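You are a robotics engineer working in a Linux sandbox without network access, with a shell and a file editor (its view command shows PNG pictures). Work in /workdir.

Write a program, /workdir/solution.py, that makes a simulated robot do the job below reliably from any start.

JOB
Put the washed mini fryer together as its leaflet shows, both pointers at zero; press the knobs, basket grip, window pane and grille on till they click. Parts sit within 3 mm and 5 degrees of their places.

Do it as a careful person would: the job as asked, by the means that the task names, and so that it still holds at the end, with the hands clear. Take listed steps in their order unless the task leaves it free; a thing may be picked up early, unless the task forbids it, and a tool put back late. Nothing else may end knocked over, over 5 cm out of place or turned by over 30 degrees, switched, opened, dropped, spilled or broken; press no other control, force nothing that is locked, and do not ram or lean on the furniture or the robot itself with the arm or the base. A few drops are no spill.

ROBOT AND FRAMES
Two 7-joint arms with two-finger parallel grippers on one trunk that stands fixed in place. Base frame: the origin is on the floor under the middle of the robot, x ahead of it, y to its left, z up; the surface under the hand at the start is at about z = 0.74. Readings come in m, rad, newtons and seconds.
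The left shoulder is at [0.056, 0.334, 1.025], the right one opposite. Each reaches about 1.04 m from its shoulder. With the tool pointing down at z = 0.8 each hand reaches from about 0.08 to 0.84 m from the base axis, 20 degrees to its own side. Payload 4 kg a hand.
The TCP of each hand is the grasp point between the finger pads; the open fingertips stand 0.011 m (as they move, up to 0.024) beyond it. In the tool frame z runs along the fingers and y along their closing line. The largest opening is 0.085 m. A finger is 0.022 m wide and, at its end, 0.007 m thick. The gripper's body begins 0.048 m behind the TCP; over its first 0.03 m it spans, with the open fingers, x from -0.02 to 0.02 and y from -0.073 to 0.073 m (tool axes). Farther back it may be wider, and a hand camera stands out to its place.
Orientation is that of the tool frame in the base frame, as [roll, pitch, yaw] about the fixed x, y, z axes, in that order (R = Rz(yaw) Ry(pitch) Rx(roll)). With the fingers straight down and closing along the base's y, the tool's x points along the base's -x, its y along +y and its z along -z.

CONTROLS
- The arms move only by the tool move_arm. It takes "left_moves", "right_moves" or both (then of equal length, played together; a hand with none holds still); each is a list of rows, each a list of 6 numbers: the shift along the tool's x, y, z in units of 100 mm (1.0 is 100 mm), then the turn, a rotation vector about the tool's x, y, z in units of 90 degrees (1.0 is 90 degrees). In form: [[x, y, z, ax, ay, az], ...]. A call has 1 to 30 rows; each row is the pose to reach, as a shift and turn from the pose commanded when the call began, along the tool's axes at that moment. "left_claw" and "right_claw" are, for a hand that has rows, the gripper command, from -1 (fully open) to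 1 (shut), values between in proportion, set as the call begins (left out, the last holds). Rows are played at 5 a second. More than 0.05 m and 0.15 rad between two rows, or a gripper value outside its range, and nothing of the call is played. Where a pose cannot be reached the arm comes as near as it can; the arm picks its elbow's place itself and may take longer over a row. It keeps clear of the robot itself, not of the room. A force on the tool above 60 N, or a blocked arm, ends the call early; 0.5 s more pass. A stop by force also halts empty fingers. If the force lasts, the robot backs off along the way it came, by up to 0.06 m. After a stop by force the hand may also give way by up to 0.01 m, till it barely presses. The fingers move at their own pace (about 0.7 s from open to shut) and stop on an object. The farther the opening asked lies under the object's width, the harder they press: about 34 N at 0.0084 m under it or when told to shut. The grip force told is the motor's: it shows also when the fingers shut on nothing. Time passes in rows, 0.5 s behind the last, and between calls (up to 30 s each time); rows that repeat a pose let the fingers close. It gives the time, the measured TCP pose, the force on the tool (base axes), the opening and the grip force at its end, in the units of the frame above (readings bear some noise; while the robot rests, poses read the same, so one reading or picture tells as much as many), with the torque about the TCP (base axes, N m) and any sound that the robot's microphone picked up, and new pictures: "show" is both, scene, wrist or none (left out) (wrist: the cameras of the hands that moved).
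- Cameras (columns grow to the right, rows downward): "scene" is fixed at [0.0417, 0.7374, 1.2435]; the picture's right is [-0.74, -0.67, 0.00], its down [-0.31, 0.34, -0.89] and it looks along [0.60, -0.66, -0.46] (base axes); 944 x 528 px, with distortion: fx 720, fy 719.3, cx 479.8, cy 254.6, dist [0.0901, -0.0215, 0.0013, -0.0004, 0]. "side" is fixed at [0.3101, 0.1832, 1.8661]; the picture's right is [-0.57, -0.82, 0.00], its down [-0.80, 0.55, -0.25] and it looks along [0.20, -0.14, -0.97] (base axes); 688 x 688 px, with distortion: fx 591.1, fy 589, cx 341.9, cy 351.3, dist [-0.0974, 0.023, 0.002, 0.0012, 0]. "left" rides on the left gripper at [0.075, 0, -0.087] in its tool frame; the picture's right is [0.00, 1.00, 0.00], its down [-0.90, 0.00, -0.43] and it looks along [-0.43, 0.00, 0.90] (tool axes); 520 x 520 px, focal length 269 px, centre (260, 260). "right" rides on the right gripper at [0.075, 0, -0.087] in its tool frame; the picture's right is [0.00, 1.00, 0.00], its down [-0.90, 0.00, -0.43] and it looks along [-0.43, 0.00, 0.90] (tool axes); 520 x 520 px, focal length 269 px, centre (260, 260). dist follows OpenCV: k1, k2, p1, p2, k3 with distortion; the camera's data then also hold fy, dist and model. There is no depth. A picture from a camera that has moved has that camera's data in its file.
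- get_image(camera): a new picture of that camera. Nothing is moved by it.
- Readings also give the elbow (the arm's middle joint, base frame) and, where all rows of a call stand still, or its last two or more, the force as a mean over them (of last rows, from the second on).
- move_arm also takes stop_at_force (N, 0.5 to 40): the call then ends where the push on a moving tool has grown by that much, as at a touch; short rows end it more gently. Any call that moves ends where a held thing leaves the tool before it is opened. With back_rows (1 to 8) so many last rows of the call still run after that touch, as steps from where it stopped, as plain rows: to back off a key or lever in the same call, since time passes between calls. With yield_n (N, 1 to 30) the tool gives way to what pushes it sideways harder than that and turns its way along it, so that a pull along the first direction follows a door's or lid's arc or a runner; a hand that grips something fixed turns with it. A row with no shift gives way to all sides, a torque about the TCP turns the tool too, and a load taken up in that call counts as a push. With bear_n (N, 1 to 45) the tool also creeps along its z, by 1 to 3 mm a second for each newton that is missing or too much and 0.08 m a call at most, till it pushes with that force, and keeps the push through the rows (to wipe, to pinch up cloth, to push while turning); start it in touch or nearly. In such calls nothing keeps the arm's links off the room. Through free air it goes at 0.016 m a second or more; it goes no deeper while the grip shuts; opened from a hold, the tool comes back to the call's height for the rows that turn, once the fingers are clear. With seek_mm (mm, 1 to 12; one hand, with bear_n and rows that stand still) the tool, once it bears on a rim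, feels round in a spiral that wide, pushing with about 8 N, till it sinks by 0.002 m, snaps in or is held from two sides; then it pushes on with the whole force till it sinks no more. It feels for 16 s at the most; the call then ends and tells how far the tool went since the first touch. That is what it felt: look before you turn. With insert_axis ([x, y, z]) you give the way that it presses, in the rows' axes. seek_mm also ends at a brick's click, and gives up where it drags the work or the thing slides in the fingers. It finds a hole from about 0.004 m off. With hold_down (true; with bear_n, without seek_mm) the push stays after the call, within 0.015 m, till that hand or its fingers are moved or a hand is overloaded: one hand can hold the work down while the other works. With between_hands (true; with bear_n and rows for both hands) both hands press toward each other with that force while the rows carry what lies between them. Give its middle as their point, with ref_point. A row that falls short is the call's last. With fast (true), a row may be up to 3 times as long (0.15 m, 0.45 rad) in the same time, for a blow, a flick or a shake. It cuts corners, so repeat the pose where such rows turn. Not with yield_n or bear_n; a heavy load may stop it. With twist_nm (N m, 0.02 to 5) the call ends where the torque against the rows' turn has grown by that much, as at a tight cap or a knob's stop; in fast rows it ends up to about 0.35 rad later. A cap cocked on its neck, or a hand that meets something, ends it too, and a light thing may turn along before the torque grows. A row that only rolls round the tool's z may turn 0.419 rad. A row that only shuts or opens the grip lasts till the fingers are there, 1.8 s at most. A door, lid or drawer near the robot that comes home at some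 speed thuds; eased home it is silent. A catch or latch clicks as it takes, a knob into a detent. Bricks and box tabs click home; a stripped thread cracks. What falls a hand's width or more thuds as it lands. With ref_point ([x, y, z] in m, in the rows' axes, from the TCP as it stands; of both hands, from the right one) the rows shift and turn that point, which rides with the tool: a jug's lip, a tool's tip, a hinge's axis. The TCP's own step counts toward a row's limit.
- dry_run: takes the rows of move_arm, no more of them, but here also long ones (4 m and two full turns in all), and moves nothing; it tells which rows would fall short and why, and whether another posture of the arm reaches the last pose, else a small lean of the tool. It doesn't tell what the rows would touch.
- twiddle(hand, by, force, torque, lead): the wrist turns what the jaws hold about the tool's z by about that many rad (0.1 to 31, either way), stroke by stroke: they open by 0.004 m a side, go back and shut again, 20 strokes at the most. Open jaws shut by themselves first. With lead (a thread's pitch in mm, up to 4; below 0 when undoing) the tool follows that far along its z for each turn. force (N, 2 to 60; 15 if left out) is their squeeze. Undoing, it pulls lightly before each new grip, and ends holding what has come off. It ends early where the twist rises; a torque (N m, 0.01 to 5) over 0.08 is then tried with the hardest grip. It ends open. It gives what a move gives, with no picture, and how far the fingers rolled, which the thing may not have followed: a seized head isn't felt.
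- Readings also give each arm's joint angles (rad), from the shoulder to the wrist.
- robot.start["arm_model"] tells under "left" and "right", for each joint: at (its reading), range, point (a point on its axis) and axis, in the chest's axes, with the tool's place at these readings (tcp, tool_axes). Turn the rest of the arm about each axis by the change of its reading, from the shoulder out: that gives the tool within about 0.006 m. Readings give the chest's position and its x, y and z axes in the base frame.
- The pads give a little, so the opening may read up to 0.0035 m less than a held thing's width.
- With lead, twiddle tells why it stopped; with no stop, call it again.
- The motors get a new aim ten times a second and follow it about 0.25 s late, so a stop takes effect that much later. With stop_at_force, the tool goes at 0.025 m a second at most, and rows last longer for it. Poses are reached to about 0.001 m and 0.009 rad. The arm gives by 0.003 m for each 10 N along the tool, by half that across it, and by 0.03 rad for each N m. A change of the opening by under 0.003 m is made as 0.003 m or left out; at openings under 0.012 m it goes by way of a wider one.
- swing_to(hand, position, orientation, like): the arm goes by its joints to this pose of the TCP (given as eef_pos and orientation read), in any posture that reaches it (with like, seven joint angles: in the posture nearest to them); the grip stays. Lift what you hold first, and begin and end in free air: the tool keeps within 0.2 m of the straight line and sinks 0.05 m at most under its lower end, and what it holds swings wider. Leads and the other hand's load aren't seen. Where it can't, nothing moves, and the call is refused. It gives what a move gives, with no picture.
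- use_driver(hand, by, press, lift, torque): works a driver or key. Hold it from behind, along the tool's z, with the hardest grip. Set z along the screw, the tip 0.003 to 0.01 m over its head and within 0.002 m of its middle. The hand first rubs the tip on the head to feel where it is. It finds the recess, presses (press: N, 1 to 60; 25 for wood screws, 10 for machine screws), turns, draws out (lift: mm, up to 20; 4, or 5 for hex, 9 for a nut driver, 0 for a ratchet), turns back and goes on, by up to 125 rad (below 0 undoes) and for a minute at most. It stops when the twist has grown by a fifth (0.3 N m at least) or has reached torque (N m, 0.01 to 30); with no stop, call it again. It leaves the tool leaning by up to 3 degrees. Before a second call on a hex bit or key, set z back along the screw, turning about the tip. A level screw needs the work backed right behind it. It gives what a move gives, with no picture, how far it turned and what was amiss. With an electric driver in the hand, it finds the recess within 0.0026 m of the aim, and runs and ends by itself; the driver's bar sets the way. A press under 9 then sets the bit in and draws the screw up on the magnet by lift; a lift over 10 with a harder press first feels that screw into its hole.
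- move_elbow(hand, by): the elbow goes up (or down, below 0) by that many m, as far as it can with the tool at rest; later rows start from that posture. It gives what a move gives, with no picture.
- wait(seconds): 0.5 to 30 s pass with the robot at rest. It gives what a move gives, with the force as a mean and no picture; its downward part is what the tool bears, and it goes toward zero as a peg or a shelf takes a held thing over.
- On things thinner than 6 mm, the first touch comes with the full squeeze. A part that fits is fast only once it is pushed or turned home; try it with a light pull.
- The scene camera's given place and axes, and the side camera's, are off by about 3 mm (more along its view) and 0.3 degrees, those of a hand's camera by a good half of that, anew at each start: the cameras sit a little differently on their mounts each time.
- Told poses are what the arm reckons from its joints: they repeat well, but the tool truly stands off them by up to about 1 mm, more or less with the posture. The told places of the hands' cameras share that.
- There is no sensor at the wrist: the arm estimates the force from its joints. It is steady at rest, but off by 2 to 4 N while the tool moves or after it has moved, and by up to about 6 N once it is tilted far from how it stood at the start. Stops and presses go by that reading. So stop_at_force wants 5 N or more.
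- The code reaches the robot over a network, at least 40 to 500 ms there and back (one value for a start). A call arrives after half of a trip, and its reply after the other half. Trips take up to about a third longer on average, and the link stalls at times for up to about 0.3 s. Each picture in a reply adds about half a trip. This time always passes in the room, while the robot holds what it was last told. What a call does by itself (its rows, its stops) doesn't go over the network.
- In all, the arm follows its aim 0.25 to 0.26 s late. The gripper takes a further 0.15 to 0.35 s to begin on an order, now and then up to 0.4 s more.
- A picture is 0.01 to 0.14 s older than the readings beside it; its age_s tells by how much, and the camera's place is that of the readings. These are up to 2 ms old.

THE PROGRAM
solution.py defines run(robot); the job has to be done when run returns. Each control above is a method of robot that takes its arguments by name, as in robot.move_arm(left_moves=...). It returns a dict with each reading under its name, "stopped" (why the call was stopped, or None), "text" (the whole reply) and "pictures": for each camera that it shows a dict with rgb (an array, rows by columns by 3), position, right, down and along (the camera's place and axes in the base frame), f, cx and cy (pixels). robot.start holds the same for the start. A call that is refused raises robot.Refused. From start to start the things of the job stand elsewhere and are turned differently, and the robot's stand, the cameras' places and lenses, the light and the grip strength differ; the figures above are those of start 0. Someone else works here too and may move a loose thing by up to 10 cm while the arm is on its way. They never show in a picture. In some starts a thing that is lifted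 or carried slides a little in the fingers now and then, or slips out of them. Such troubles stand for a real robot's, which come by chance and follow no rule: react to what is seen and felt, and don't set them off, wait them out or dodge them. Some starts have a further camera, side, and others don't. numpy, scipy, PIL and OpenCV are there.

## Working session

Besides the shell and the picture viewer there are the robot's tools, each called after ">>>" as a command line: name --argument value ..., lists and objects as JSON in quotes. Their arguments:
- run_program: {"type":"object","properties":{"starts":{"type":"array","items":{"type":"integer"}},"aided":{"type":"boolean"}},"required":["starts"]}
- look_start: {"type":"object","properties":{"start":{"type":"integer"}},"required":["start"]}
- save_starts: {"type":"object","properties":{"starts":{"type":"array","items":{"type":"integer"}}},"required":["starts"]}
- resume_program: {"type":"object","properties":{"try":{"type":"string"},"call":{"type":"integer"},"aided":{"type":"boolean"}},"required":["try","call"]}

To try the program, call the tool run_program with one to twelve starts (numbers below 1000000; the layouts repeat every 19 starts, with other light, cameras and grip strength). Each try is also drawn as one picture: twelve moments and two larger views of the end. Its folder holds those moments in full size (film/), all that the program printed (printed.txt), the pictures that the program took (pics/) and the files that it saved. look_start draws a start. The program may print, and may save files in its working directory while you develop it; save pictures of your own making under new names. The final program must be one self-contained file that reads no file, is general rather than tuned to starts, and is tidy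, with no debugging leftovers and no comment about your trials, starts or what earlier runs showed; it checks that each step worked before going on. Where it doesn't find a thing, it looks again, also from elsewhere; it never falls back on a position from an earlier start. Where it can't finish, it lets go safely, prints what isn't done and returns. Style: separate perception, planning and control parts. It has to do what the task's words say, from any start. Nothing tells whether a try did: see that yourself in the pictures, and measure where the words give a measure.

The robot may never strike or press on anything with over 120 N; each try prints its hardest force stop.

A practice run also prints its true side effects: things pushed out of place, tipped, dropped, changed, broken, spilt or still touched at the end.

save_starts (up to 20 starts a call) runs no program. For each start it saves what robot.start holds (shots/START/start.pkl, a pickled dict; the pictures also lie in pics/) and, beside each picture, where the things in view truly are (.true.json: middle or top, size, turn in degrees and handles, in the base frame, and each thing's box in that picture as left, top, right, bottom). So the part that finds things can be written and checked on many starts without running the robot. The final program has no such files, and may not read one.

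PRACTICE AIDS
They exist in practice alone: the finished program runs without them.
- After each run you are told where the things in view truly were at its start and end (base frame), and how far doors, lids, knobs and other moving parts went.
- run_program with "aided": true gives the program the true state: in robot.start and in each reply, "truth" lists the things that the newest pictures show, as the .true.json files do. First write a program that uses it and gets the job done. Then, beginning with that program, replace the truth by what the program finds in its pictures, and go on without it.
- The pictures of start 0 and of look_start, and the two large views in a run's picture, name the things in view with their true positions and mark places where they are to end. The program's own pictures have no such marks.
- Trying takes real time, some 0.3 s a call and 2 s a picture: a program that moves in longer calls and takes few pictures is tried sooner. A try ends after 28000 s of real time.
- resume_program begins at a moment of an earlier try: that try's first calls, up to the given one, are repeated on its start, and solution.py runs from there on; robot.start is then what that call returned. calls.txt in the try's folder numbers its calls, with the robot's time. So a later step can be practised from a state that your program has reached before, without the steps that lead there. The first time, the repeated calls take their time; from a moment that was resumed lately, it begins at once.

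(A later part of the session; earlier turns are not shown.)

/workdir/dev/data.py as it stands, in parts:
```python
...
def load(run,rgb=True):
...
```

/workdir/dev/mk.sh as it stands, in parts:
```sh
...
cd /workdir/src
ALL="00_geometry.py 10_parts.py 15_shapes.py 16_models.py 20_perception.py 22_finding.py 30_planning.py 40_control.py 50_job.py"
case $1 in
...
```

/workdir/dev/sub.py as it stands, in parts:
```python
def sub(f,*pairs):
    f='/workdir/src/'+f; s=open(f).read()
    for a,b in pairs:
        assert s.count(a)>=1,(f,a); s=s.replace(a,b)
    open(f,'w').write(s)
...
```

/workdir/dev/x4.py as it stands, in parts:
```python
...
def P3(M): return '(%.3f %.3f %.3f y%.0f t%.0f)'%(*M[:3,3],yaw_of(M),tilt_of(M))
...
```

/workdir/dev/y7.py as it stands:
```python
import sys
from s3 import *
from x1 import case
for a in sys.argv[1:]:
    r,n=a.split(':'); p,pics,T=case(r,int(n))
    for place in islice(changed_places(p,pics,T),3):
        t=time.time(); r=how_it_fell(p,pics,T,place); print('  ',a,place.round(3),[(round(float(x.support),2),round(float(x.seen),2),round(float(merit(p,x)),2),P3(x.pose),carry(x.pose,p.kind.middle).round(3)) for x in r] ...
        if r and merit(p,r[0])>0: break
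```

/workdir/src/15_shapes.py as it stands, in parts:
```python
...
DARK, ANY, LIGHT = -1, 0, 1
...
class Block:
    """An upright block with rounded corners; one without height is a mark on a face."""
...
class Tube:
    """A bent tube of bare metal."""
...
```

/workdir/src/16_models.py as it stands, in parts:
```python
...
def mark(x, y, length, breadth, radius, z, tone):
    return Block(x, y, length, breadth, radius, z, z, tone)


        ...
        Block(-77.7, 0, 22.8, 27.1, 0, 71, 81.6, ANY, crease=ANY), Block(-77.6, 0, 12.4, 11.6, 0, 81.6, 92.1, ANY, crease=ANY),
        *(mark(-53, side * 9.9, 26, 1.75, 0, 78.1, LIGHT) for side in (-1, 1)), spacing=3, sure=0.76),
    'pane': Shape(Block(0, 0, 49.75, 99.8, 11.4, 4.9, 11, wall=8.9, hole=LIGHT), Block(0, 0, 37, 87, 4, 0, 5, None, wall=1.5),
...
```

```bash
cd /workdir; cat src/10_parts.py src/22_finding.py
```

```text
# ======================================================================================
# The parts
# ======================================================================================
# A part's frame lies in the middle of its underside and is turned as in the finished fryer,
# whose basket grip points along -x.

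@dataclass(frozen=True)
class Grasp:
    tools: tuple            # the tool's pose in the part's frame; two of them for both hands
    width: float
    opening: float
    cost: float
    seats: bool             # the fingers leave room to set the part onto its seat


def pinches(places, width, opening, spins, rolls=(0,), slants=(0,), cost=0.0, seats=True):
    """Grasps whose fingertips come down to `places`, rolled about and slanted along their closing line."""
    grasps = []
    for spin, roll, slant in product(spins, sorted({s * r for r in rolls for s in (1, -1)}),
                                     sorted({s * r for r in slants for s in (1, -1)})):
        axes = tool_axes(spin) @ turn((slant, roll, 0))
        back = UP * FINGER_HALF_WIDTH * abs(np.sin(np.radians(roll))) - axes[:, 2] * finger_reach(width * MM)
        tools = tuple(frame(np.array(place) * MM + back, axes) for place in places)
        grasps.append(Grasp(tools, width * MM, opening * MM, cost + abs(roll) + 2 * abs(slant), seats))
    return grasps


X, Y, Z = (1, 0, 0), (0, 1, 0), (0, 0, 1)


def flat_jaws(width, z, thickness):
    """The pinching lines of a flat part: across it, in the middle or near an end, and through its long edges."""
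    return (*(((0, y, z), X, width) for y in (0, -15, 15, -30, 30)), *(((x, 0, z), Z, thickness) for x in (5 - width / 2, width / 2 - 5)))


@dataclass(frozen=True)
class Kind:
    boxes: tuple            # (x, y, length, breadth, bottom, top) of the blocks that enclose it
    grasps: tuple = ()
    period: float = 360.0   # it looks and fits the same after this turn
    entry: float = 0.0      # the height over its seat from which it has to come straight down
    slack: float = 2.5      # held this near to its seat's height, it is in
    press: tuple = ()       # (x, y, z, opening) for the fingertips, if it has to click
    perch: float = 0.0      # it may lie on a rack of about this height
    peek: tuple = (0, 0)    # held this far aside, it doesn't hide its seat from the camera
    jaws: tuple = ()        # (place, direction, width) of the lines along which it can be pinched however it lies
    tips: int = 180         # how far it may tip over
    tumbles: tuple = ()     # the rotation vectors by which it comes to lie askew if it falls over
    sag: float = 0.0        # held in one hand, its far side hangs this much lower
    two_faced: bool = False     # it is the same upside down
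    sunken: bool = False        # its seat is down in a well, where its height and tilt are hard to see

    @property
    def height(self):
        return max(box[5] for box in self.boxes) * MM

    @property
    def flat(self):
        return self.height < 0.015

    @property
    def corners(self):
        return np.array([(x + a * length / 2, y + b * breadth / 2, z) for x, y, length, breadth, *ends in self.boxes
                         for a in (-1, 1) for b in (-1, 1) for z in ends]) * MM

    @property
    def middle(self):
        return (self.corners.min(axis=0) + self.corners.max(axis=0)) / 2

    def resting(self, tilt=(0, 0, 0)):
        """The pose in which it lies on the origin when it is tipped by a rotation vector."""
        rotation = turn(tilt)
        return frame(-np.append(rotation[:2] @ self.middle, (self.corners @ rotation[2]).min()), rotation)

    @property
    def underside(self):
        """Points all over the bottoms of the blocks."""
        return np.array([(x + a, y + b, bottom) for x, y, length, breadth, bottom, _ in self.boxes
                         for a in np.linspace(-length / 2, length / 2, 2 + int(length) // 30)
                         for b in np.linspace(-breadth / 2, breadth / 2, 2 + int(breadth) // 30)]) * MM


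ACROSS_X, ACROSS_Y = (90, 270), (180, 0)
PAD = Kind(
    boxes=((0, 0, 38, 82, 0, 7),), period=180, entry=16, slack=4.5, perch=12, tips=90, two_faced=True, sunken=True,
    jaws=flat_jaws(38, 3.5, 7),
    grasps=(*pinches([(0, 0, 1.2)], 38, 52, ACROSS_X, (0, 5), (0, 3, 6)),
            *pinches([(0, 0, 2.6)], 38, 52, ACROSS_X, (0, 5), (3,), cost=4),
            *pinches([(0, 0, -2.5)], 82, 85, ACROSS_Y, (10, 15, 20, 25, 30), seats=False),
            *pinches([(0, 0, 0.8)], 82, 85, ACROSS_Y, (0, 5, 10, 15, 20, 25), cost=30, seats=False)))
KINDS = {
    'leaflet': Kind(boxes=tuple((7 * i, 0, 193 - 14 * i, 420, 0, 28 + 24 * i) for i in range(11))),
    'housing': Kind(boxes=((0, 0, 180, 150, 0, 120), (0, 0, 90, 178, 80, 108), (116, 0, 56, 88, 0, 75),
                           (-108, 0, 36, 38, 90, 127))),
    'pan': Kind(
        boxes=((0, 0, 188, 158, 0, 92),), period=180, entry=96, slack=14, sag=85,
        jaws=tuple(jaw for side in (-1, 1) for jaw in (((0, 73.5 * side, 79), Y, 11), ((88.5 * side, 0, 79), X, 11))),
        grasps=(*pinches([(0, 73.5, 71), (0, -73.5, 71)], 11, 30, ACROSS_Y, (10, 15, 20, 25, 30, 35, 40)),
                *pinches([(0, 73.5, 77), (0, -73.5, 77)], 11, 26, ACROSS_Y, (10, 15, 20, 25, 30), cost=12))),
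    'heater': Kind(
        boxes=((81.5, 0, 52, 112, 89, 128), (82, 0, 8, 64, 128, 137), (79, 0, 36, 80, 0, 89), (-53, 0, 110, 106, 0, 9),
               (16, 0, 28, 70, 0, 7), (40, 0, 32, 28, 0, 93)), entry=86, slack=3.5,
        jaws=(*(((81, y, 108), X, 52) for y in (0, -40, 40)), *(((79, y, 14), X, 35.5) for y in (0, -25, 25)),
              ((66, 0, 46), Y, 79.5), ((29, 0, 68), Y, 27)),
        tumbles=((0, 83.4, 0), (0, -146, 0), (78.5, 12, 0), (-78.5, 12, 0)),
        grasps=pinches([(82, 0, 99)], 52, 75, ACROSS_X, (0, 10, 16, 22, 28, 34))),
    'knob': Kind(
        boxes=((0, 0, 27, 11, 0, 17), (0, 0, 11, 27, 0, 17)), entry=10, slack=3.5, press=(2, 0, 16, 0),
        jaws=tuple(((0, 0, 8), turn(UP * angle)[0], 26) for angle in range(0, 180, 15)),
        grasps=(*pinches([(0, 0, 2.2)], 25.5, 42, ACROSS_Y, (0, 10, 16, 22, 28, 34)),
                *pinches([(0, 0, 2.2)], 25.5, 42, (160, 200, 140, 220, 125, 235, 55, 305), (0, 10, 16, 22, 28, 34), cost=6),
                *pinches([(0, 0, 4.5)], 25.5, 38, (125, 150, 180, 210, 235), (0, 12), (8,), seats=False))),
    'basket': Kind(
        boxes=((25, 0, 128, 114, 0, 59), (-64, 0, 50, 26, 50, 81), (-77.5, 0, 13, 12, 81, 93)), entry=76, tips=100,
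        jaws=(((-77.5, 0, 88), X, 13), ((-77.7, 0, 76), Y, 27), ((25, -55, 50), Y, 3), ((25, 55, 50), Y, 3), ((86, 0, 50), X, 3)),
        grasps=pinches([(-77.5, 0, 82.7)], 13, 32, ACROSS_X, (0, 6, 12))),
    'grip': Kind(
        boxes=((0, 0, 104, 23, 0, 18),), entry=13, slack=3.5, press=(40, 0, 18, 0), peek=(30, 35),
        jaws=(((40, 0, 9), Y, 22), ((40, 0, 9), Z, 17), ((-15, 0, 10), Y, 20)),
        grasps=pinches([(40, 0, 3)], 22, 42, ACROSS_Y, (0, 8, 14, 20, 26, 32))),
    'cover': Kind(
        boxes=((0, 0, 188, 158, 0, 21), (0, 0, 13, 80, 21, 54), *((51.5, y, 46, 32, 21, 36) for y in (-29, 29))), entry=30,
        jaws=(((0, 0, 45), X, 13),),
        grasps=pinches([(0, 0, 38)], 13, 32, ACROSS_X, (0, 8, 14, 20, 26))),
    'pane': Kind(
        boxes=((0, 0, 50, 100, 0, 13),), period=180, entry=8, press=(0, 0, 12.5, 33),
        jaws=flat_jaws(50, 8, 10.5),
        grasps=pinches([(0, 0, 6)], 50, 66, ACROSS_X, (0, 6, 12), (0, 3))),
    'pale pad': PAD,
    'dark pad': PAD,
    'grille': Kind(
        boxes=((0, 0, 52, 96, 0, 11),), period=180, entry=11, slack=4, press=(0, 0, 11, 33),
        jaws=flat_jaws(52, 5.5, 11),
        grasps=(*pinches([(0, 0, 2.5)], 52, 68, ACROSS_X, (0, 6, 12, 18)),
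                *pinches([(0, 0, 4)], 52, 68, ACROSS_X, (0, 6, 12), (4,)))),
}


@dataclass(eq=False)
class Part:
    name: str
    kind_name: str
    host: 'Part' = None     # the part that it is fitted to
    place: tuple = (0, 0, 0)    # its seat in the host's frame
    pose: np.ndarray = None
    last: np.ndarray = None     # where it was before its pose got lost
    fitted: bool = False
    clicked: bool = False
    shunned: tuple = ()     # the tool's poses at which taking it has failed

    @property
    def kind(self):
        return KINDS[self.kind_name]

    @property
    def seat(self):
        return self.host.pose @ frame(np.array(self.place) * MM)

    @property
    def middle(self):
        return carry(self.pose, self.kind.middle)

    @property
    def corners(self):
        return carry(self.pose, self.kind.corners)

    @property
    def on_fryer(self):
        return self.corners[:, 2].min() > TABLE + 0.025

    @property
    def may_lie_on_fryer(self):
        """Whether it got lost well above the table and near its seat."""
        return (self.host is not None and self.last is not None and self.last[2] > TABLE + self.kind.middle[2] + 0.04
                and np.linalg.norm((self.last - self.seat[:3, 3])[:2]) < 0.25)

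    @property
    def upset(self):
        return tilt_of(self.pose) > 10

    @property
    def steady(self):
        """Whether it lies on the table on one of its broad sides, or as it does when it has fallen over."""
        square = abs(wrapped(tilt_of(self.pose), 180 if self.kind.flat else 90)) < 7
        tumbled = any(self.pose[2, :3] @ turn(tilt)[2] > 0.995 for tilt in self.kind.tumbles)
        return (square or tumbled) and self.corners[:, 2].min() < TABLE + 0.004

    def settle(self):
        """Take it to lie flat on the table, the right way up or upside down, if it very nearly does."""
        top = self.pose[:3, 2]
        if abs(wrapped(tilt_of(self.pose), 180)) < (4 if self.upset else 2) and self.corners[:, 2].min() < TABLE + 0.0025:
            self.pose = swung(self.pose, self.middle, np.degrees(np.cross(top, UP * np.sign(top[2]))))
            self.pose = raised(self.pose, TABLE - self.corners[:, 2].min())

    def aversion(self, tool):
        """What it costs to try a grasp that is like some that have failed."""
        return 40 * sum(np.all(np.less(apart(tool, other), (0.008, 12))) for other in self.shunned)

    def lose(self):
        if self.pose is not None:
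            self.last, self.pose = self.middle, None

    def distances(self, points):
        """How far each point lies outside its blocks; less than zero within them."""
        boxes, local = np.array(self.kind.boxes) * MM, carry(inverse(self.pose), points)[:, None]
        out = np.dstack([abs(local[..., :2] - boxes[:, :2]) - boxes[:, 2:4] / 2,
                         np.maximum(boxes[:, 4] - local[..., 2], local[..., 2] - boxes[:, 5])])
        return (np.linalg.norm(np.maximum(out, 0), axis=2) + np.minimum(out.max(axis=2), 0)).min(axis=1)

    def alike(self, pose):
        """The poses in which it looks and fits as in this one."""
        return [pose @ level(0, 0, 0, yaw) for yaw in np.arange(0, 360, self.kind.period)]

    def turned_like(self, pose, model):
        return min(self.alike(pose), key=lambda other: apart(other, model)[1])

    def seats(self):
        return self.alike(self.seat)

    def nearest_seat(self):
        return self.turned_like(self.seat, self.pose)

    def is_seated(self):
        error = inverse(self.nearest_seat()) @ self.pose
        distance, angle = apart(np.eye(4), error)
        if self.clicked:
            return distance < 0.015
        if self.kind.sunken:
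            return abs(error[:2, 3]).max() < 0.002 and distance < 0.006 and angle < 8.5
        return distance < 0.003 and angle < 4


def fryer_parts():
    """The housing and what is fitted to it, in the order of the leaflet's steps."""
    housing = Part('housing', 'housing', fitted=True)
    pan = Part('oil pan', 'pan', housing, (0, 0, 31))
    heater = Part('heating unit', 'heater', pan, (41.6, 0, 9))
    basket = Part('basket', 'basket', pan, (-34, 0, 18))
    cover = Part('cover', 'cover', pan, (0, 0, 85))
    return [housing, pan, heater,
            Part('temperature knob', 'knob', heater, (82.1, -28, 128)),
            Part('timer knob', 'knob', heater, (82.1, 28, 128)),
            basket,
            Part('basket grip', 'grip', basket, (-117.3, 0, 82)),
            cover,
            Part('window pane', 'pane', cover, (-48.2, 0, 18)),
            Part('grease filter pad', 'pale pad', cover, (51.5, 0, 22)),
            Part('charcoal filter pad', 'dark pad', cover, (51.5, 0, 29)),
            Part('grille', 'grille', cover, (51.5, 0, 28))]



# ======================================================================================
# Perception: finding the parts
# ======================================================================================

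BENCH = np.array([(0.22, -0.53), (0.98, 0.46)])     # the corners of the stretch of table that is searched
TILE = 0.2
# How far a part may be from a guess, in mm along and degrees about the base's axes:
STEADY = (3, 3, 0.3, 0.1, 0.1, 15)      # it has kept its height and its tilt
LEVEL = (3, 3, 6, 0.1, 0.1, 15)         # it has kept its tilt
LOOSE = (3, 3, 5, 5, 5, 15)
GLIMPSE = 0.15          # with less than this share of its edges in view, nothing can be said about a part


def known(things, part):
    return [thing for thing in things if thing is not part and thing.pose is not None]


def occluders(part, things):
    others = [(SHAPES[thing.kind_name], thing.pose) for thing in known(things, part)]
    if part.kind_name == 'dark pad' and part.host.pose is not None:
        others.append((WELL_WALLS, part.host.pose))
    return others


def share_in_view(part, picture, things):
    *_, weights, whole = edges_in_view(SHAPES[part.kind_name], part.pose, picture, occluders(part, things))
    return weights.sum() / max(whole, 1)


def has_its_shade(part, pose, picture):
    """Whether a pad is all over as light or as dark as it should be, compared with what lies round it."""
    if part.kind_name not in SHADES or picture.changed is not None:
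        return True
    levels = []
    for across in ((-12, 0, 12), (-38, -33, 33, 38)):
        pixels = picture.pixels(carry(pose, np.array(list(product(across, range(-36, 37, 6), [7]))) * MM))
        columns, rows = pixels[picture.shows(pixels)].astype(int).T
        levels.append(picture.layers[rows, columns, 0] if len(rows) else np.nan)
    darkest, lightest = np.percentile(levels[0], (5, 95)) / np.median(levels[1])
    least, most = SHADES[part.kind_name]
    return least < darkest and lightest < most


def fit_part(part, pictures, things, guess, spread):
    pivot = frame(carry(guess, part.kind.middle))
    return refine(SHAPES[part.kind_name], pictures, guess, guess, spread, occluders(part, things), pivot=pivot)


def best_start(shape, pictures, poses, shifts):
    """Of all the poses, each moved by all the shifts, the one at which the shape's edges fit best."""
    scores = np.array([rate(shape, pictures, pose, shifts, 2, 96) for pose in poses])
    pose, shift = np.unravel_index(scores.argmax(), scores.shape)
    return frame(shifts[shift]) @ poses[pose]


def retilt(part, pictures, pose):
    """The pose, within ten degrees and a centimetre of this one, at which the part's edges fit best."""
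    turns = [vector for vector in product(np.linspace(-10, 10, 9), repeat=3) if np.linalg.norm(vector) <= 10]
    poses = [swung(pose, carry(pose, part.kind.middle), vector) for vector in turns]
    return best_start(SHAPES[part.kind_name], pictures, poses, grid((12, 3), (12, 3), (9, 3)))


def follow(part, pictures, things, guess, spread=STEADY):
    """Fit a part that lies within a centimetre of `guess`."""
    shape = SHAPES[part.kind_name]
    poses = [swung(guess, carry(guess, part.kind.middle), UP * np.degrees(0.002 * step / shape.radius)) for step in range(-3, 4)]
    depth = 12 if spread == LEVEL and len(pictures) > 1 else 0
    start = best_start(shape, pictures, poses, grid((9, 1.5), (9, 1.5), (depth, 3)))
    near, far = (fit_part(part, pictures, things, pose, spread) for pose in (guess, start))
    return far if far.support > near.support + 0.02 else near


def confirm(part, pictures, things, sighting, leniency=0.0):
    """The sighting with the support that the pictures give it one by one; None if that isn't enough."""
    views = [fit_part(part, [picture], things, sighting.pose, STEADY) for picture in pictures]
    seen = np.array([view.seen for view in views])
    if seen.max() < GLIMPSE or not has_its_shade(part, sighting.pose, pictures[seen.argmax()]):
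        return None
    support = np.average([view.support for view in views], weights=seen ** 2)
    clearest = views[int(np.argmax(seen * [view.support for view in views]))]
    return Sighting(clearest.pose, support, seen.max()) if support > SHAPES[part.kind_name].sure - leniency else None


def measure(part, pictures, things):
    """Where exactly a part is, and whether it lies otherwise than was thought; None if it isn't there."""
    steady = follow(part, pictures, things, part.pose, LEVEL if part.kind.perch and not part.on_fryer else STEADY)
    loose = follow(part, pictures, things, steady.pose, LOOSE)
    changed = loose.support > steady.support + 0.07
    sighting = confirm(part, pictures, things, loose if changed else steady, leniency=0.08 * part.on_fryer)
    return sighting and (sighting.pose, changed)


def gauge(part, picture):
    """Where a held part is, which may have slid down in the fingers, swivelled or, held by one end, sagged."""
    shape, guess = SHAPES[part.kind_name], part.pose
    pivot = frame(picture.tool[:3, 3], guess[:3, :3])
    lever = np.clip(carry(inverse(pivot) @ guess, part.kind.middle)[0] / 0.03, -1, 1)
    poses = [swung(guess, pivot[:3, 3], guess[:3, 1] * lever * angle) for angle in (0, 1.5, 3, 4.5, 6, 8)]
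    start = best_start(shape, [picture], poses, grid((0, 1), (0, 1), (9, 1)) - UP * 0.007)
    tilts = 0.3 + 2 * abs(picture.tool[:3, 1] @ guess[:3, :2]) + (0, 3 * abs(lever))
    spread = (0.8, 0.8, 6, *tilts, np.degrees(0.0005 / shape.radius))
    near, far = (refine(shape, [picture], pose, guess, spread, pivot=pivot) for pose in (guess, start))
    return far if far.support > near.support + 0.04 else near


def rests_of(kind, step):
    """The poses in which a kind of part lies on the origin, tipped to all sides in steps of so many degrees."""
    rests = []
    for tilt in range(0, kind.tips + 1, step):
        sides = max(round(360 * np.sin(np.radians(tilt)) / step), 1)
        rests += [kind.resting(turn(UP * 360 * side / sides)[1] * tilt) for side in range(sides)]
    tumbled = [kind.resting(tilt) for tilt in kind.tumbles]
    return tumbled + [rest for rest in rests if all(rest[2, :3] @ other[2, :3] < np.cos(np.radians(step / 2)) for other in tumbled)]


def likely_poses(part, pictures, things, rests, area, heights):
    """The poses between the corners `area` at which the part's edges fit, the best first."""
    shape = SHAPES[part.kind_name]
    step = 2.2 * (2 + int(np.searchsorted((0.02, 0.07), shape.radius)))
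    yaws = np.linspace(0, part.kind.period, int(part.kind.period / np.degrees(1.3 * step * MM / shape.radius)), endpoint=False)
    counts = np.ceil(np.ptp(area, axis=0) / TILE - 0.01).astype(int)
    size = np.ptp(area, axis=0) / counts
    nearest = min((picture.eye[2] - TABLE - np.mean(heights) for picture in pictures), default=1)
    slack = round(step * np.clip(0.16 / nearest, 0.45, 0.9))
    scores, poses = [], []
    for tile in np.ndindex(*counts):
        middle = np.append(area[0] + (np.array(tile) + 0.5) * size, TABLE + np.mean(heights))
        plane = grid((size[0] / 2 / MM, step), (size[1] / 2 / MM, step), (0, 1))
        for thing in known(things, part):
            in_the_way = min(heights) < 0.02 and thing.kind.height > part.kind.height / 5
            if in_the_way or thing.kind is part.kind and thing.kind_name not in SHADES:
                plane = plane[thing.distances((middle + plane) * (1, 1, 0) + UP * (thing.corners[:, 2].min() + 0.003)) > 0.004]
        shifts = np.vstack([plane + UP * (height - np.mean(heights)) for height in heights])
        showing = [picture for picture in pictures if picture.shows(picture.pixels(middle + shifts)).any()]
        if not showing:
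            continue
        for rest, yaw in product(rests, yaws):
            pose = level(*middle, yaw) @ rest
            fits = rate(shape, showing, pose, shifts, slack)
            for _ in range(3):
                best = fits.argmax()
                if fits[best] > 0.1:
                    scores.append(fits[best])
                    poses.append(frame(shifts[best]) @ pose)
                    fits[np.sum((shifts - shifts[best]) ** 2, axis=1) < 0.02 ** 2] = 0
    scores, poses = np.array(scores), np.reshape(poses, (-1, 4, 4))
    middles = poses[:, :3, :3] @ part.kind.middle + poses[:, :3, 3]
    while np.any(scores > 0):
        best = scores.argmax()
        yield poses[best]
        near = np.linalg.norm(middles - middles[best], axis=1) < 0.02
        scores[near] *= 0.97
        for twin in part.alike(poses[best]):
            cosines = (np.einsum('ij,nij->n', twin[:3, :3], poses[:, :3, :3]) - 1) / 2
            scores[near & (cosines > np.cos(np.radians(max(1.5 * yaws[1], 20))))] = 0


def merit(part, sighting):
    """How far a sighting is beyond doubt: lying flat on the table speaks for it, being much hidden against it."""
    return (sighting.support - SHAPES[part.kind_name].sure + 0.06 * replace(part, pose=sighting.pose).steady
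            - 0.5 * max(0.75 - sighting.seen, 0))


def is_possible(part, things, sighting):
    """Whether enough of the part shows, and it isn't sunk into the table or into a thing beside it."""
    lying = replace(part, pose=sighting.pose)
    points = carry(sighting.pose, SHAPES[part.kind_name].points[::5])
    if sighting.seen < (0.35 if lying.on_fryer else 0.55 if lying.upset else 0.4) or points[:, 2].min() < TABLE - 0.008:
        return False
    return lying.on_fryer or not lying.upset or all(thing.distances(points).min() > -0.014 for thing in known(things, part))


def search(part, pictures, things, area, rests, heights, leniency=0.0):
    """The sightings of a part between the corners `area`, the best first."""
    spread = LOOSE if len(rests) > 1 else LEVEL if len(heights) > 1 else STEADY
    found = []
    for pose in islice(likely_poses(part, pictures, things, rests, area, heights), 16):
        if len(rests) > 1 and part.kind.height > 0.05:
            pose = retilt(part, pictures, pose)
        sighting = follow(part, pictures, things, pose, spread)
        for _ in range(2 if len(rests) > 1 else 0):
            sighting = fit_part(part, pictures, things, sighting.pose, spread)
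        sighting = confirm(part, pictures, things, sighting, leniency) if sighting.support > 0.3 else None
        if sighting and is_possible(part, things, sighting):
            found.append(sighting)
            if len(rests) == 1 and merit(part, sighting) > 0.2:
                break
    return sorted(found, key=lambda sighting: -merit(part, sighting))


def on_table(part):
    """The heights at which a part may lie off the fryer."""
    return sorted({0.0, part.kind.perch * MM})


def around(point, reach):
    """The corners of the stretch of table round a point."""
    return np.clip(point[:2] + np.array([[-reach], [reach]]), *BENCH)


def guess_poses(part, pictures, things, area):
    """Sightings of a part that may have tumbled over the table: the plain ones first, then the doubtful."""
    doubtful = []
    for rests in ([part.kind.resting()], rests_of(part.kind, 90), rests_of(part.kind, 20)):
        for sighting in search(part, pictures, things, area, rests, on_table(part), 0.2):
            if merit(part, sighting) > 0:
                yield sighting
            else:
                doubtful.append(sighting)
    yield from sorted(doubtful, key=lambda sighting: -merit(part, sighting))


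def how_it_lies(part, pictures, things, area, heights):
    """A list with the best sighting of a part, tipped in any way, in a small area, or with none."""
    upright, tipped = (search(part, pictures, things, area, rests, heights, 0.1)
                       for rests in ([part.kind.resting()], rests_of(part.kind, 15)))
    if upright and not (tipped and merit(part, tipped[0]) > merit(part, upright[0]) + 0.04):
        return upright[:1]
    return tipped[:1]


def changed_places(part, pictures, things):
    """The places at which something of the part's size best accounts for what has changed in the pictures."""
    radius = SHAPES[part.kind_name].radius
    points = np.append(BENCH.mean(axis=0), TABLE + 0.1) + grid((380, 10), (490, 10), (95, 10))
    low = np.flatnonzero(points[:, 2] < TABLE + 0.01)
    votes, hidden = np.zeros((len(pictures), len(points))), np.zeros((len(pictures), len(low)), bool)
    for view, picture in enumerate(pictures):
        shares = cv2.GaussianBlur(np.float32(picture.changed), None, 1.2 * radius * picture.focal)
        votes[view] = ndimage.map_coordinates(shares, picture.pixels(points).T[::-1], order=1)
        for thing in filter(lambda thing: thing.fitted, things):
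            into = inverse(thing.pose)
            hidden[view] |= SHAPES[thing.kind_name].hides(carry(into, points[low]), carry(into, picture.eye))
    votes[:, low] = np.where(hidden, 0.7 * np.max(votes[:, low] * ~hidden, axis=0), votes[:, low])
    scores = np.sort(votes, axis=0)[-2]
    scores = (scores > 0.12) * (scores + np.mean(votes, axis=0))
    while scores.max() > 0:
        place = points[scores.argmax()]
        yield place
        scores[np.linalg.norm((points - place) * (1, 1, 0.3), axis=1) < radius + 0.02] = 0


def how_it_fell(part, pictures, things, place):
    """A list with the best sighting of a part near a place on the table or the fryer, or with none."""
    radius, height = SHAPES[part.kind_name].radius, place[2] - TABLE
    levels = [on_table(part)] if height < radius + 0.03 else []
    if height > 0.04 and min(thing.distances(place[None])[0] for thing in things if thing.fitted) < 0.02 + radius / 2:
        levels.append(np.arange(height + 0.015, max(height - radius - 0.015, 0.02), -0.005 - radius / 15))
    area = around(place, 0.02 + max(radius / 2, radius - 0.035))
    found = [sighting for heights in levels for sighting in how_it_lies(part, pictures, things, area, heights)]
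    return sorted(found, key=lambda sighting: -merit(part, sighting))[:1]
```

```bash
cd /workdir/dev; python - <<'E'
from sub import *
sub('16_models.py',("""        *(mark(-53, side * 9.9, 26, 1.75, 0, 78.1, LIGHT) for side in (-1, 1)), spacing=3, sure=0.76),""",
"""        *(mark(-53, side * 9.9, 26, 1.75, 0, 78.1, LIGHT) for side in (-1, 1)), spacing=3, sure=0.76, grazing=35,
        flank=(Block(24.6, 0, 125.9, 111.7, 14, 1.8, 56.6, ANY),
               *(Tube([(x, side * 9.9, z) for x, z in ((-37.6, 56), (-37.6, 78.2), (-66, 78.2))], 2) for side in (-1, 1)))),"""))
E
bash mk.sh lib; head -5 s3.py; cat x1.py; nproc
(for c in 025_start115:492 025_start111:231 026_start119:120 026_start123:104; do timeout 550 python y7.py $c > /tmp/y7_${c%%:*}.txt 2>&1 & done; wait); cat /tmp/y7_0*.txt; python -c "
import pickle
from x4 import *
B=pickle.load(open('basket_true2.pkl','rb')); B['025_start115',496]=pickle.load(open('basket_true.pkl','rb'))
for k,v in B.items(): print(k,P3(v))"
```

```text
from vis import *
def things_of(s):
    T=fryer_parts()+[Part('leaflet','leaflet')]
    for t in T: t.pose,t.fitted=s['poses'][t.name]
    return T
import sys
from s3 import *
def case(run,n0):
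    S=load(run); now=[s for s in S if s['n']>=n0 and s['why'].startswith('find_fallen')][:3]
    rec=[s for s in S if s['part']==now[0]['part'] and s['why'].startswith('keep_record')]
    T0=things_of(rec[0]); T=things_of(now[0]); name=now[0]['part']; p=[t for t in T if t.name==name][0]; p0=[t for t in T0 if t.name==name][0]
    pics=[]
    for a,b in zip(rec,now):
        A,B=picture(a),picture(b)
        if p0.pose is not None: A.mask(p0.pose,p0.kind.corners.reshape(-1,8,3))
        B.mask_unchanged(A,p.seat@inverse(p0.seat)); pics.append(B)
    print(run,n0,name,[(t['centre'],t['yaw']+90,t['tilt']) for t in now[0]['truth'] if t['name']==TRUE[p.kind_name]])
    return p,pics,T
if __name__=='__main__':
  for a in sys.argv[1:]:
    r,n=a.split(':'); p,pics,T=case('023_start'+r,int(n))
    for place in islice(changed_places(p,pics,T),2):
        t=time.time(); r=how_it_fell(p,pics,T,place); print('  ',place.round(3),[(round(x.support,2),round(x.seen,2),round(merit(p,x),2),P3(x.pose)) for x in r],'%.0fs'%(time.time()-t),flush=True)
        if r and merit(p,r[0])>0: break
2
025_start111 231 basket [([0.559, -0.052, 0.839], 3.0, 5)]
   025_start111:231 [ 0.61  -0.055  0.895] [(0.87, 1.0, 0.11, '(0.5563 -0.0517 0.7918 y3.0 t4.4)', array([ 0.56 , -0.052,  0.838]))] 173s
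025_start115 492 basket [([0.557, -0.046, 0.86], -8.0, 51)]
   025_start115:492 [ 0.62  -0.025  0.885] [(0.79, 1.0, 0.03, '(0.5635 -0.0094 0.8315 y-8.0 t51.2)', array([ 0.558, -0.045,  0.861]))] 173s
026_start119 120 basket [([0.528, 0.159, 0.797], -56.0, 90)]
   026_start119:120 [0.57  0.115 0.815] [(0.84, 0.79, 0.14, '(0.5885 0.1285 0.7969 y-162.8 t88.9)', array([0.575, 0.173, 0.798]))] 85s
026_start123 104 basket [([0.541, 0.105, 0.811], 9.0, 63)]
   026_start123:104 [0.59  0.075 0.855] [(0.84, 1.0, 0.08, '(0.5504 0.0616 0.7913 y9.3 t63.7)', array([0.544, 0.103, 0.812]))] 195s
('026_start119', 122) (0.540 0.116 0.798 y18 t90)
('026_start123', 106) (0.549 0.063 0.789 y9 t62)
('025_start115', 496) (0.564 -0.010 0.831 y-8 t51)
```

```bash
cd /workdir; cat src/50_job.py
```

```text
# ======================================================================================
# The job: getting about and looking
# ======================================================================================

CRUISE = 0.97           # an empty hand crosses the table at least this high
OVERVIEW = 0.38
FRYER_TOP = 0.88
SURVEY = ((0.52, 0.25), (0.76, 0.26), (0.66, -0.05), (0.78, -0.33), (0.54, -0.32), (0.42, -0.05))


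@dataclass
class Record:
    """How a part's seat and the table beside it looked before the part was handled."""
    part: Part
    seat: np.ndarray
    views: list             # (hand, picture)


class Scout:
    """Moves the empty hands about and keeps track of where the things are."""

    def __init__(self, robot):
        self.driver = Driver(robot)
        self.arms = {hand: Arm(hand, robot.start) for hand in HANDS}
        self.mounts = {}
        self.parts = fryer_parts()
        self.things = self.parts + [Part('leaflet', 'leaflet')]
        self.record = None

    def go_along(self, hand, route, **options):
        """Follow a route; beside the wall, the elbow is brought back up as the hand's spin swings it out."""
        arm = self.arms[hand]
        legs = [[]]
        for tool in route:
            if legs[-1] and arm.elbow(tool)[1] < SIDE_WALL + 0.25 and apart(legs[-1][0], tool)[1] > 22:
                legs.append([])
            legs[-1].append(tool)
        for leg in legs:
            if not self.driver.move({hand: leg}, **options):
                return False
            if self.driver.elbow(hand)[1] < min(SIDE_WALL + 0.15, arm.elbow(leg[-1])[1] - 0.025):
                self.driver.call('move_elbow', hand=hand, by=0.05)
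        return True

    def travel(self, hand, goal, gap=WIDEST, alone=True):
        """Take an empty hand to a pose; the end of the way into a tight place is gone by feel."""
        if alone:
            self.park(HANDS[hand == 'left'])
        arm, start, room = self.arms[hand], self.driver.aims[hand], Room(self.things)
        far = np.linalg.norm((goal - start)[:2, 3]) > 0.15
        points = hand_points(max(gap, self.driver.gap(hand)))
        route = plan_route(room, [(arm, np.eye(4))], start, goal, points, lowest=CRUISE if far else 0.0)
        tight = room.clearance(carry(goal, points), table=False) < 0.015
        if not (self.go_along(hand, route[:-1] if tight else route, gap=gap)
                and (not tight or self.driver.move({hand: [goal]}, step=0.01, touch=15))):
            raise Setback(f'the {hand} arm was stopped on its way')

    def park(self, hand):
        arm = self.arms[hand]
        if apart(self.driver.aims[hand], arm.home)[0] > 0.02:
            self.travel(hand, arm.home, alone=False)
        if np.linalg.norm(self.driver.elbow(hand) - arm.elbow(arm.home)) > 0.09:
            self.driver.swing(hand, arm.home, arm.joints(arm.home))

    def rise(self, hands, height):
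        paths = {}
        for hand in hands:
            top = raised(self.driver.aims[hand], height)
            paths[hand] = [frame(self.arms[hand].drawn_in(top)) @ top]
        self.driver.move(paths)

    def prepare(self):
        """Bring the arms into their working posture and find out how the cameras sit on the hands."""
        for hand, arm in self.arms.items():
            self.driver.swing(hand, arm.home, arm.joints(arm.home))
        for hand, arm in self.arms.items():
            for spin in (0, 40, -40):
                if hand not in self.mounts:
                    self.driver.move({hand: [arm.home @ level(0, 0, 0, spin)]}, gap=WIDEST)
                    mount = calibrate_mount(self.driver.photograph(hand))
                    self.mounts.update({} if mount is None else {hand: mount})

    def look(self, hand):
        picture = Picture(self.driver.photograph(hand), self.mounts.get(hand, TOLD_MOUNT), self.driver.gap(hand))
        self.driver.aims[hand] = picture.tool
        return picture

    def look_at(self, target, distance, earlier=()):
        """A list with one picture of the target from a new side, or with none if there is no such view."""
        view = plan_view(Room(self.things), self.arms, np.array(target), distance, [picture.tool for picture in earlier])
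        if view is None:
            return []
        self.travel(*view)
        return [self.look(view[0])]

    def look_twice(self, target, distance):
        first = self.look_at(target, distance)
        return first + self.look_at(target, distance * 1.05, first)

    def survey(self):
        """Look over the whole table for the things, and again from other sides for those not found."""
        earlier = {spot: [] for spot in SURVEY}
        for _ in range(2):
            missing = [thing for kind in SHAPES for thing in self.things if thing.kind_name == kind and thing.pose is None]
            if missing:
                earlier = {spot: self.look_at((*spot, TABLE), OVERVIEW, earlier[spot]) for spot in SURVEY}
                for thing in missing:
                    sightings = search(thing, sum(earlier.values(), []), self.things, BENCH, [thing.kind.resting()], on_table(thing))
                    thing.pose = sightings[0].pose if sightings else None

    def inspect(self, part):
        """Measure a part from close by; whether it was where it was thought to be."""
        target, distance = close_up(part)
        pictures, found = [], None
        for zoom in (1.0, 1.2):
            pictures += self.look_at(target, zoom * distance, pictures)
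            found = pictures and measure(part, pictures, self.things)
            if found:
                part.pose, changed = found
                if not changed:
                    break
        if found and part.on_fryer:
            self.check_host(part, pictures[-1])
        return bool(found)

    def keep_record(self, part):
        self.record = Record(part, part.seat, [])
        for aside in (0.12, 0, -0.12):
            target = np.append(part.seat[:2, 3] + (0.02, aside), FRYER_TOP)
            if view := plan_view(Room(self.things), self.arms, target, 0.26):
                self.travel(*view)
                picture = self.look(view[0])
                if part.pose is not None:
                    picture.mask(part.pose, part.kind.corners.reshape(-1, 8, 3))
                self.record.views.append((view[0], picture))

    def find_fallen(self, part):
        """Look for a lost part where the pictures now differ from the record."""
        if self.record is None or self.record.part is not part or len(self.record.views) < 2:
            return None
        pictures = []
        for hand, earlier in self.record.views:
            self.travel(hand, earlier.tool)
            pictures.append(self.look(hand))
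            pictures[-1].mask_unchanged(earlier, part.seat @ inverse(self.record.seat))
        for place in islice(changed_places(part, pictures, self.things), 3):
            part.pose = part.seat
            if part.distances(place[None])[0] < 0.02 and self.inspect(part) and part.is_seated():
                return part.pose
            for sighting in how_it_fell(part, pictures, self.things, place):
                part.pose = sighting.pose
                doubt = 0.06 if part.kind.height < 0.02 else 0.1
                if merit(part, sighting) > -doubt if part.on_fryer else self.inspect(part):
                    return part.pose
        return None

    def guesses_nearby(self, part):
        if part.last is not None:
            pictures = self.look_twice((*part.last[:2], TABLE + 0.03), OVERVIEW)
            yield from guess_poses(part, pictures, self.things, around(part.last, 0.25))

    def guesses_anywhere(self, part):
        pictures = [picture for spot in SURVEY for picture in self.look_twice((*spot, TABLE), OVERVIEW)]
        yield from search(part, pictures, self.things, BENCH, rests_of(part.kind, 90), on_table(part), 0.2)

    def find(self, part):
        """Look farther and farther afield for a lost part and check the likely places from close by."""
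        checked, sightings = [], []

        def is_new(guess):
            return all(np.linalg.norm(carry(guess.pose, part.kind.middle) - place) > 0.025 for place in checked)

        for guesses in (self.guesses_nearby, self.guesses_anywhere):
            for guess in islice(filter(is_new, guesses(part)), 5):
                part.pose = guess.pose
                checked.append(part.middle)
                pictures = self.look_twice(*close_up(part))
                sightings += how_it_lies(part, pictures, self.things, around(part.middle, 0.025), on_table(part))
                if sightings and merit(part, sightings[-1]) > 0.06:
                    return sightings[-1].pose
        return max(sightings, key=lambda sighting: merit(part, sighting)).pose if sightings else None

    def locate(self, part):
        if part.pose is None or not self.inspect(part):
            part.lose()
            for search_for in (self.find_fallen, self.find)[::1 if part.may_lie_on_fryer else -1]:
                if part.pose is None:
                    part.pose = search_for(part)
        if part.pose is None:
            raise NotFound(f'the {part.name} is not to be seen')
        part.settle()

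    def check_host(self, part, picture):
        """Measure what the part is fitted to once more, in the picture that shows the part."""
        host = part.host
        if share_in_view(host, picture, self.things) > GLIMPSE:
            sighting = follow(host, [picture], self.things, host.pose, (1.5, 1.5, 0.3, 0.1, 0.1, 0.7))
            if sighting.support > 0.55:
                host.pose = sighting.pose
            elif sighting.support < 0.4:
                raise Setback(f'the {host.name} is not where it was')

    def locate_fryer(self):
        """Measure the fryer by the uppermost of its big parts; the others go along with that."""
        fitted = [part for part in self.parts if part.fitted]
        anchor = [part for part in fitted if part.kind_name in ('housing', 'pan', 'cover')][-1]
        before, loose = anchor.pose, [thing for thing in self.things if not thing.fitted]
        if not self.inspect_alone(anchor):
            pictures = self.look_at(before[:3, 3], OVERVIEW)
            found = search(anchor, pictures, loose, around(before[:3, 3], TILE), [anchor.kind.resting()], [before[2, 3] - TABLE])
            if not found:
                raise Setback('the fryer is not to be seen')
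            anchor.pose = anchor.turned_like(found[0].pose, before)
        for part in fitted:
            if part is not anchor:
                part.pose = anchor.pose @ inverse(before) @ part.pose

    def inspect_alone(self, part):
        pictures = self.look_at(carry(part.pose, UP * part.kind.height), 0.28)
        sighting = pictures and confirm(part, pictures, self.things, follow(part, pictures, self.things, part.pose), 0.08)
        if sighting:
            part.pose = sighting.pose
        return bool(sighting)


# ======================================================================================
# The job: handling
# ======================================================================================

TRIES = 16
CLICK_FORCE = 30.0
TOLERANCES = np.array([0.003, 5.0])
# Where the pan is tried in turn if it catches on the housing's rim:
NUDGES = ((0, 0), (0, -2.5), (0, 2.5), (2.5, 0), (-2.5, 0), (2, -2), (-2, 2), (2, 2), (-2, -2))


class Assembly(Scout):
    hold = None

    def lower(self, goals):
        """Go down slowly; how far above the goal a touch has ended it."""
        for _ in range(3):
            before = min(self.driver.pose(hand)[2, 3] for hand in goals)
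            if self.driver.move({hand: [goal] for hand, goal in goals.items()}, step=0.004, touch=7):
                return 0.0
            if self.hold:
                self.check_grip()
            short = max(self.driver.pose(hand)[2, 3] - goal[2, 3] for hand, goal in goals.items())
            if short < 0.005 or before - min(self.driver.pose(hand)[2, 3] for hand in goals) < 0.001:
                break
        return short

    def shift(self, tools):
        if not self.driver.move({hand: [tool] for hand, tool in tools.items()}):
            raise Setback('a hand was stopped')

    def aim(self, hold, hover):
        """Measure the part once more from above it; one on the fryer goes by what it lies on."""
        part = hold.part
        if part.on_fryer:
            before = part.host.pose
            self.check_host(part, self.look(hold.hands[0]))
            part.pose = part.host.pose @ inverse(before) @ part.pose
            return
        for _ in range(3):
            views = [[self.look(hand)] for hand in hold.hands]
            sightings = [confirm(part, view, self.things, follow(part, view, self.things, part.pose), 0.1 + 0.1 * part.upset)
                         for view in views]
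            if not all(sightings):
                raise Setback(f'the {part.name} has moved')
            distance, angle = apart(part.pose, sightings[0].pose)
            part.pose = between(sightings[0].pose, sightings[-1].pose, 0.5)
            if distance < 0.003 and angle < 3:
                break
            self.shift(hold.above(hover))

    def take(self, hold):
        part = hold.part
        part.shunned += (part.pose @ hold.tools[0],)
        tips = carry(part.pose @ hold.tools[0], finger_points(hold.grasp.opening))[:, 2].min()
        hover = part.corners[:, 2].max() - tips + 0.03
        for hand, tool in hold.above(hover).items():
            elbow_room = frame((0, 0.05 * self.arms[hand].side * (len(hold.hands) - 1), 0))
            self.travel(hand, elbow_room @ tool, hold.grasp.opening, alone=len(hold.hands) == 1)
        if len(hold.hands) == 2:
            self.shift(hold.above(hover))
        self.aim(hold, hover)
        self.shift(hold.above(hover - 0.02))
        if self.lower(hold.above(0)) > (0.002 if hold.grasp.seats else 0.003):
            raise Setback(f'the fingers met something above the {part.name}')
        self.driver.grip(hold.hands, 0)
        self.hold, hold.origin = hold, part.pose
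        self.check_grip()
        part.shunned = part.shunned[:-1]

    def check_grip(self):
        hold = self.hold
        hold.part.pose = self.driver.pose(hold.hands[0]) @ inverse(hold.tools[0])
        if any(abs(self.driver.gap(hand) - hold.grasp.width) > 0.004 for hand in hold.hands):
            raise Setback(f'the {hold.part.name} is not in the fingers')

    def check_hold(self):
        """Look whether the part has slid in the fingers; the picture is returned."""
        hold = self.hold
        self.check_grip()
        picture = self.look(hold.hands[0])
        hold.part.pose = picture.tool @ inverse(hold.tools[0])
        if len(hold.hands) == 1:
            sighting = gauge(hold.part, picture)
            distance, angle = apart(sighting.pose, hold.part.pose)
            if sighting.support < 0.3:
                raise Setback(f'the {hold.part.name} sits askew in the fingers')
            if sighting.support > 0.55 and (distance > 0.0015 or angle > 2):
                hold.part.pose, hold.tools = sighting.pose, (inverse(sighting.pose) @ picture.tool,)
        return picture

    def convey(self, pose, via=(), sag=0.0):
        """Carry the held part to this pose."""
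        hold = self.hold
        hold.lifted = True
        self.rise(hold.hands, 0.025)
        self.check_grip()
        into_tool = inverse(hold.tools[0])
        carriers = [(self.arms[hand], into_tool @ tool) for hand, tool in zip(hold.hands, hold.tools)]
        points = np.vstack([carry(into_tool, np.vstack([hold.part.kind.corners, hold.part.kind.underside - UP * sag]))]
                           + [carry(offset, hand_points(hold.grasp.width)) for _, offset in carriers])
        room = Room([thing for thing in self.things if thing is not hold.part])
        route = plan_route(room, carriers, self.driver.aims[hold.hands[0]], pose @ hold.tools[0], points,
                           [station @ hold.tools[0] for station in via])
        if len(hold.hands) == 1:
            arrived = self.go_along(hold.hands[0], route, step=0.03)
        else:
            arrived = self.driver.move({hand: [tool @ offset for tool in route]
                                        for hand, (_, offset) in zip(hold.hands, carriers)}, step=0.03)
        self.check_grip()
        if not arrived:
            raise Setback(f'the {hold.part.name} was stopped on its way')

    def release(self):
        hold, self.hold = self.hold, None
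        spare = max(0.006, 0.4 * (hold.grasp.opening - hold.grasp.width))
        self.driver.grip(hold.hands, hold.grasp.width + spare)
        if hold.part.upset or not hold.grasp.seats:
            self.driver.move({hand: [self.driver.aims[hand] @ frame((0, 0, -0.06))] for hand in hold.hands})
        self.rise(hold.hands, 0.055)

    def set_down(self, pose):
        hold = self.hold
        part = hold.part
        if part.kind.sag and len(hold.hands) == 1:
            pose = self.lay_down(roomiest(self.things, part, pose))
        else:
            self.convey(raised(pose, 0.03))
            self.lower(hold.at(raised(pose, -0.002)))
        self.check_grip()
        self.release()
        part.pose = pose
        if part.upset and not part.steady:
            part.lose()

    def lay_down(self, pose):
        """Set down a part that hangs from one hand: onto its far edge, then drawing the near one down and back."""
        hold = self.hold
        sag = hold.part.kind.sag * MM
        back = unit(((pose @ hold.tools[0])[:3, 3] - carry(pose, hold.part.kind.middle)) * (1, 1, 0))
        pose = frame(-0.02 * back) @ pose
        self.convey(raised(pose, 0.03 + sag), sag=sag)
        height = self.lower(hold.at(pose))
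        pose = frame(0.9 * height * back) @ pose
        self.driver.move({hand: [tool] for hand, tool in hold.at(raised(pose, 0.003)).items()}, step=0.008)
        return pose

    def is_down(self, seat):
        self.check_grip()
        return self.hold.part.pose[2, 3] - seat[2, 3] <= self.hold.part.kind.slack * MM

    def insert(self):
        hold = self.hold
        part, hand = hold.part, hold.hands[0]
        entry = part.kind.entry * MM
        aside = level(*np.array(part.kind.peek) * MM, entry + 0.012)
        self.convey(hold.goal @ aside, plan_approach(part, hold.goal @ aside))
        self.driver.snapped = False
        for nudge in NUDGES if len(hold.hands) == 2 else NUDGES[:1] * 3:
            picture = self.check_hold()
            picture.mask(part.pose, part.kind.corners.reshape(-1, 8, 3))
            self.check_host(part, picture)
            seat = frame(np.append(nudge, 0) * MM) @ part.nearest_seat()
            self.driver.move({hand: [hold.at(raised(seat, entry + height))[hand] for height in (0.012, 0.004)] for hand in hold.hands})
            self.lower(hold.at(raised(seat, -0.003)))
            if len(hold.hands) == 1 and not self.is_down(seat):
                self.check_hold()
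                for seek in (None, 3):
                    if not self.is_down(seat):
                        self.driver.bear(hand, 8, seek=seek)
            if self.is_down(seat):
                break
            self.shift(hold.at(raised(seat, entry + 0.016)))
            self.shift(hold.at(seat @ aside))
        else:
            raise Setback(f'the {part.name} does not go in')
        if part.kind.press:
            self.push_home(part, hand)
        self.release()
        part.pose = seat

    def push_home(self, part, hand):
        if not self.driver.snapped:
            for force in (0.75 * CLICK_FORCE, CLICK_FORCE):
                if not self.driver.snapped:
                    self.driver.bear(hand, force)
            self.driver.bear(hand, 5)
        part.clicked = self.driver.snapped

    def press(self, part):
        """Press a part that lies on its seat with the fingertips."""
        plan = plan_press(self.things, self.arms, part)
        if plan is None:
            raise Setback(f'the {part.name} cannot be pressed')
        hand, gap, tool = plan
        self.travel(hand, raised(tool, 0.02), gap)
        self.driver.snapped = False
        self.lower({hand: raised(tool, -0.003)})
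        self.push_home(part, hand)
        self.rise([hand], 0.04)

    def rake(self, part):
        plan = plan_rake(self.things, self.arms, part)
        if plan is None:
            raise Setback(f'the {part.name} is out of reach')
        hand, gap, start, end = plan
        self.travel(hand, raised(start, 0.03), gap)
        if self.lower({hand: start}) < 0.003:
            self.driver.move({hand: [end, between(end, start, 0.1)]}, step=0.012)
            part.pose = frame(0.85 * (end - start)[:3, 3]) @ part.pose
        self.rise([hand], 0.04)

    def drag(self, part):
        plan = plan_drag(self.things, self.arms, part)
        if plan is None:
            raise NotFound(f'there is no way to the {part.name}')
        hand, tool, pull = plan
        self.travel(hand, raised(tool, np.ptp(part.corners[:, 2]) + 0.02), 0)
        self.lower({hand: tool})
        self.driver.bear(hand, 6, pull=pull)
        self.rise([hand], 0.04)
        part.pose, part.shunned = frame(pull) @ part.pose, ()

    def bring(self, part):
        """Take the part to its seat or, if no grasp allows that, to a better place."""
        plan = self.things, self.arms, part
        part.clicked = False
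        awry = part.upset or part.kind.sunken and part.on_fryer
        if len(part.shunned) > 2 and part.kind.height < 0.02 and plan_drag(*plan):
            self.drag(part)
        elif not awry and (hold := plan_hold(*plan, part.pose, part.seats(), seating=True)):
            self.take(hold)
            self.insert()
        elif hold := (part.kind.flat and part.on_fryer and plan_turn(*plan)) or plan_regrasp(*plan) or plan_righting(*plan):
            self.take(hold)
            self.set_down(hold.goal)
        elif part.upset or part.on_fryer or not plan_rake(*plan):
            self.drag(part)
        else:
            self.rake(part)

    def put_back(self):
        """Lay what is still in the fingers back where it was taken from."""
        hold = self.hold
        kept = {hand: tool for hand, tool in zip(hold.hands, hold.tools) if self.driver.gap(hand) > 0.002}
        if not hold.lifted:
            self.release()
        elif not kept:
            self.hold = None
        else:
            lost = [hand for hand in hold.hands if hand not in kept]
            hold.hands, hold.tools = zip(*kept.items())
            hold.grasp = replace(hold.grasp, width=self.driver.gap(hold.hands[0]))
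            for hand in lost:
                self.rise([hand], 0.03)
                self.park(hand)
            self.set_down(hold.origin)

    def recover(self, part):
        """Put down what is still held, lift the hands clear and make sure of the fryer."""
        for _ in range(4):
            try:
                if self.hold:
                    self.put_back()
                if not part.fitted:
                    part.lose()
                for hand in HANDS:
                    if self.driver.pose(hand)[2, 3] < CRUISE:
                        self.rise([hand], 0.04)
                if self.parts[0].pose is not None:
                    self.locate_fryer()
                return
            except Setback as setback:
                print(setback)

    def get_ready(self, housing):
        self.prepare()
        self.survey()
        self.locate(housing)
        for part in self.parts:
            if part.pose is None:
                part.pose = self.find(part)
        return True

    def fit(self, part):
        """Take the next step with a part; whether it is now fitted."""
        if self.record is None or self.record.part is not part:
            self.keep_record(part)
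        self.locate(part)
        if not part.is_seated():
            self.bring(part)
        elif part.kind.press and not part.clicked:
            self.press(part)
        else:
            part.pose, part.fitted = part.turned_like(part.pose, part.seat), True
        return part.fitted

    def trim(self, part):
        """Turn a knob back to zero, or slide the basket back by its grip, if it is off; whether it ends in its place."""
        for allowed in (0.5, 0.7, 0.9):
            if not self.inspect(part):
                raise NotFound(f'the {part.name} is not to be seen')
            goal = plan_trim(part)
            if np.all(np.less(apart(part.pose, goal), allowed * TOLERANCES)):
                return True
            hold = plan_hold(self.things, self.arms, part, part.pose, [part.pose], seating=True)
            if hold is None:
                raise NotFound(f'there is no way to the {part.name}')
            correction = inverse(part.pose) @ goal
            self.take(hold)
            self.shift(hold.at(part.pose @ correction))
            self.check_grip()
            self.release()
        raise NotFound(f'the {part.name} does not stay in its place')

    def check_fryer(self, _):
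        self.locate_fryer()
        return True

    def park_hands(self, _):
        for hand in HANDS:
            self.park(hand)
        return True

    def persist(self, step, part):
        """Repeat a step until it tells that it is done; whether it did."""
        tries = 0
        while tries < TRIES:
            try:
                if step(part):
                    return True
                tries += 1
            except Setback as setback:
                print(f'{setback}; trying again')
                tries += setback.weight
                self.recover(part)
        return False

    def run(self):
        housing, *loose = self.parts
        handles = [part for part in loose if part.kind_name in ('knob', 'grip')]
        steps = [('finding the parts', self.get_ready, housing), *((f'fitting the {part.name}', self.fit, part) for part in loose),
                 ('checking the fryer', self.check_fryer, housing), *((f'checking the {part.name}', self.trim, part) for part in handles)]
        while steps and self.persist(*steps[0][1:]):
            steps.pop(0)
        self.persist(self.park_hands, housing)
        print('Not done: ' + ', '.join(step[0] for step in steps) if steps else 'The fryer is put together.')


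def run(robot):
    Assembly(robot).run()
```

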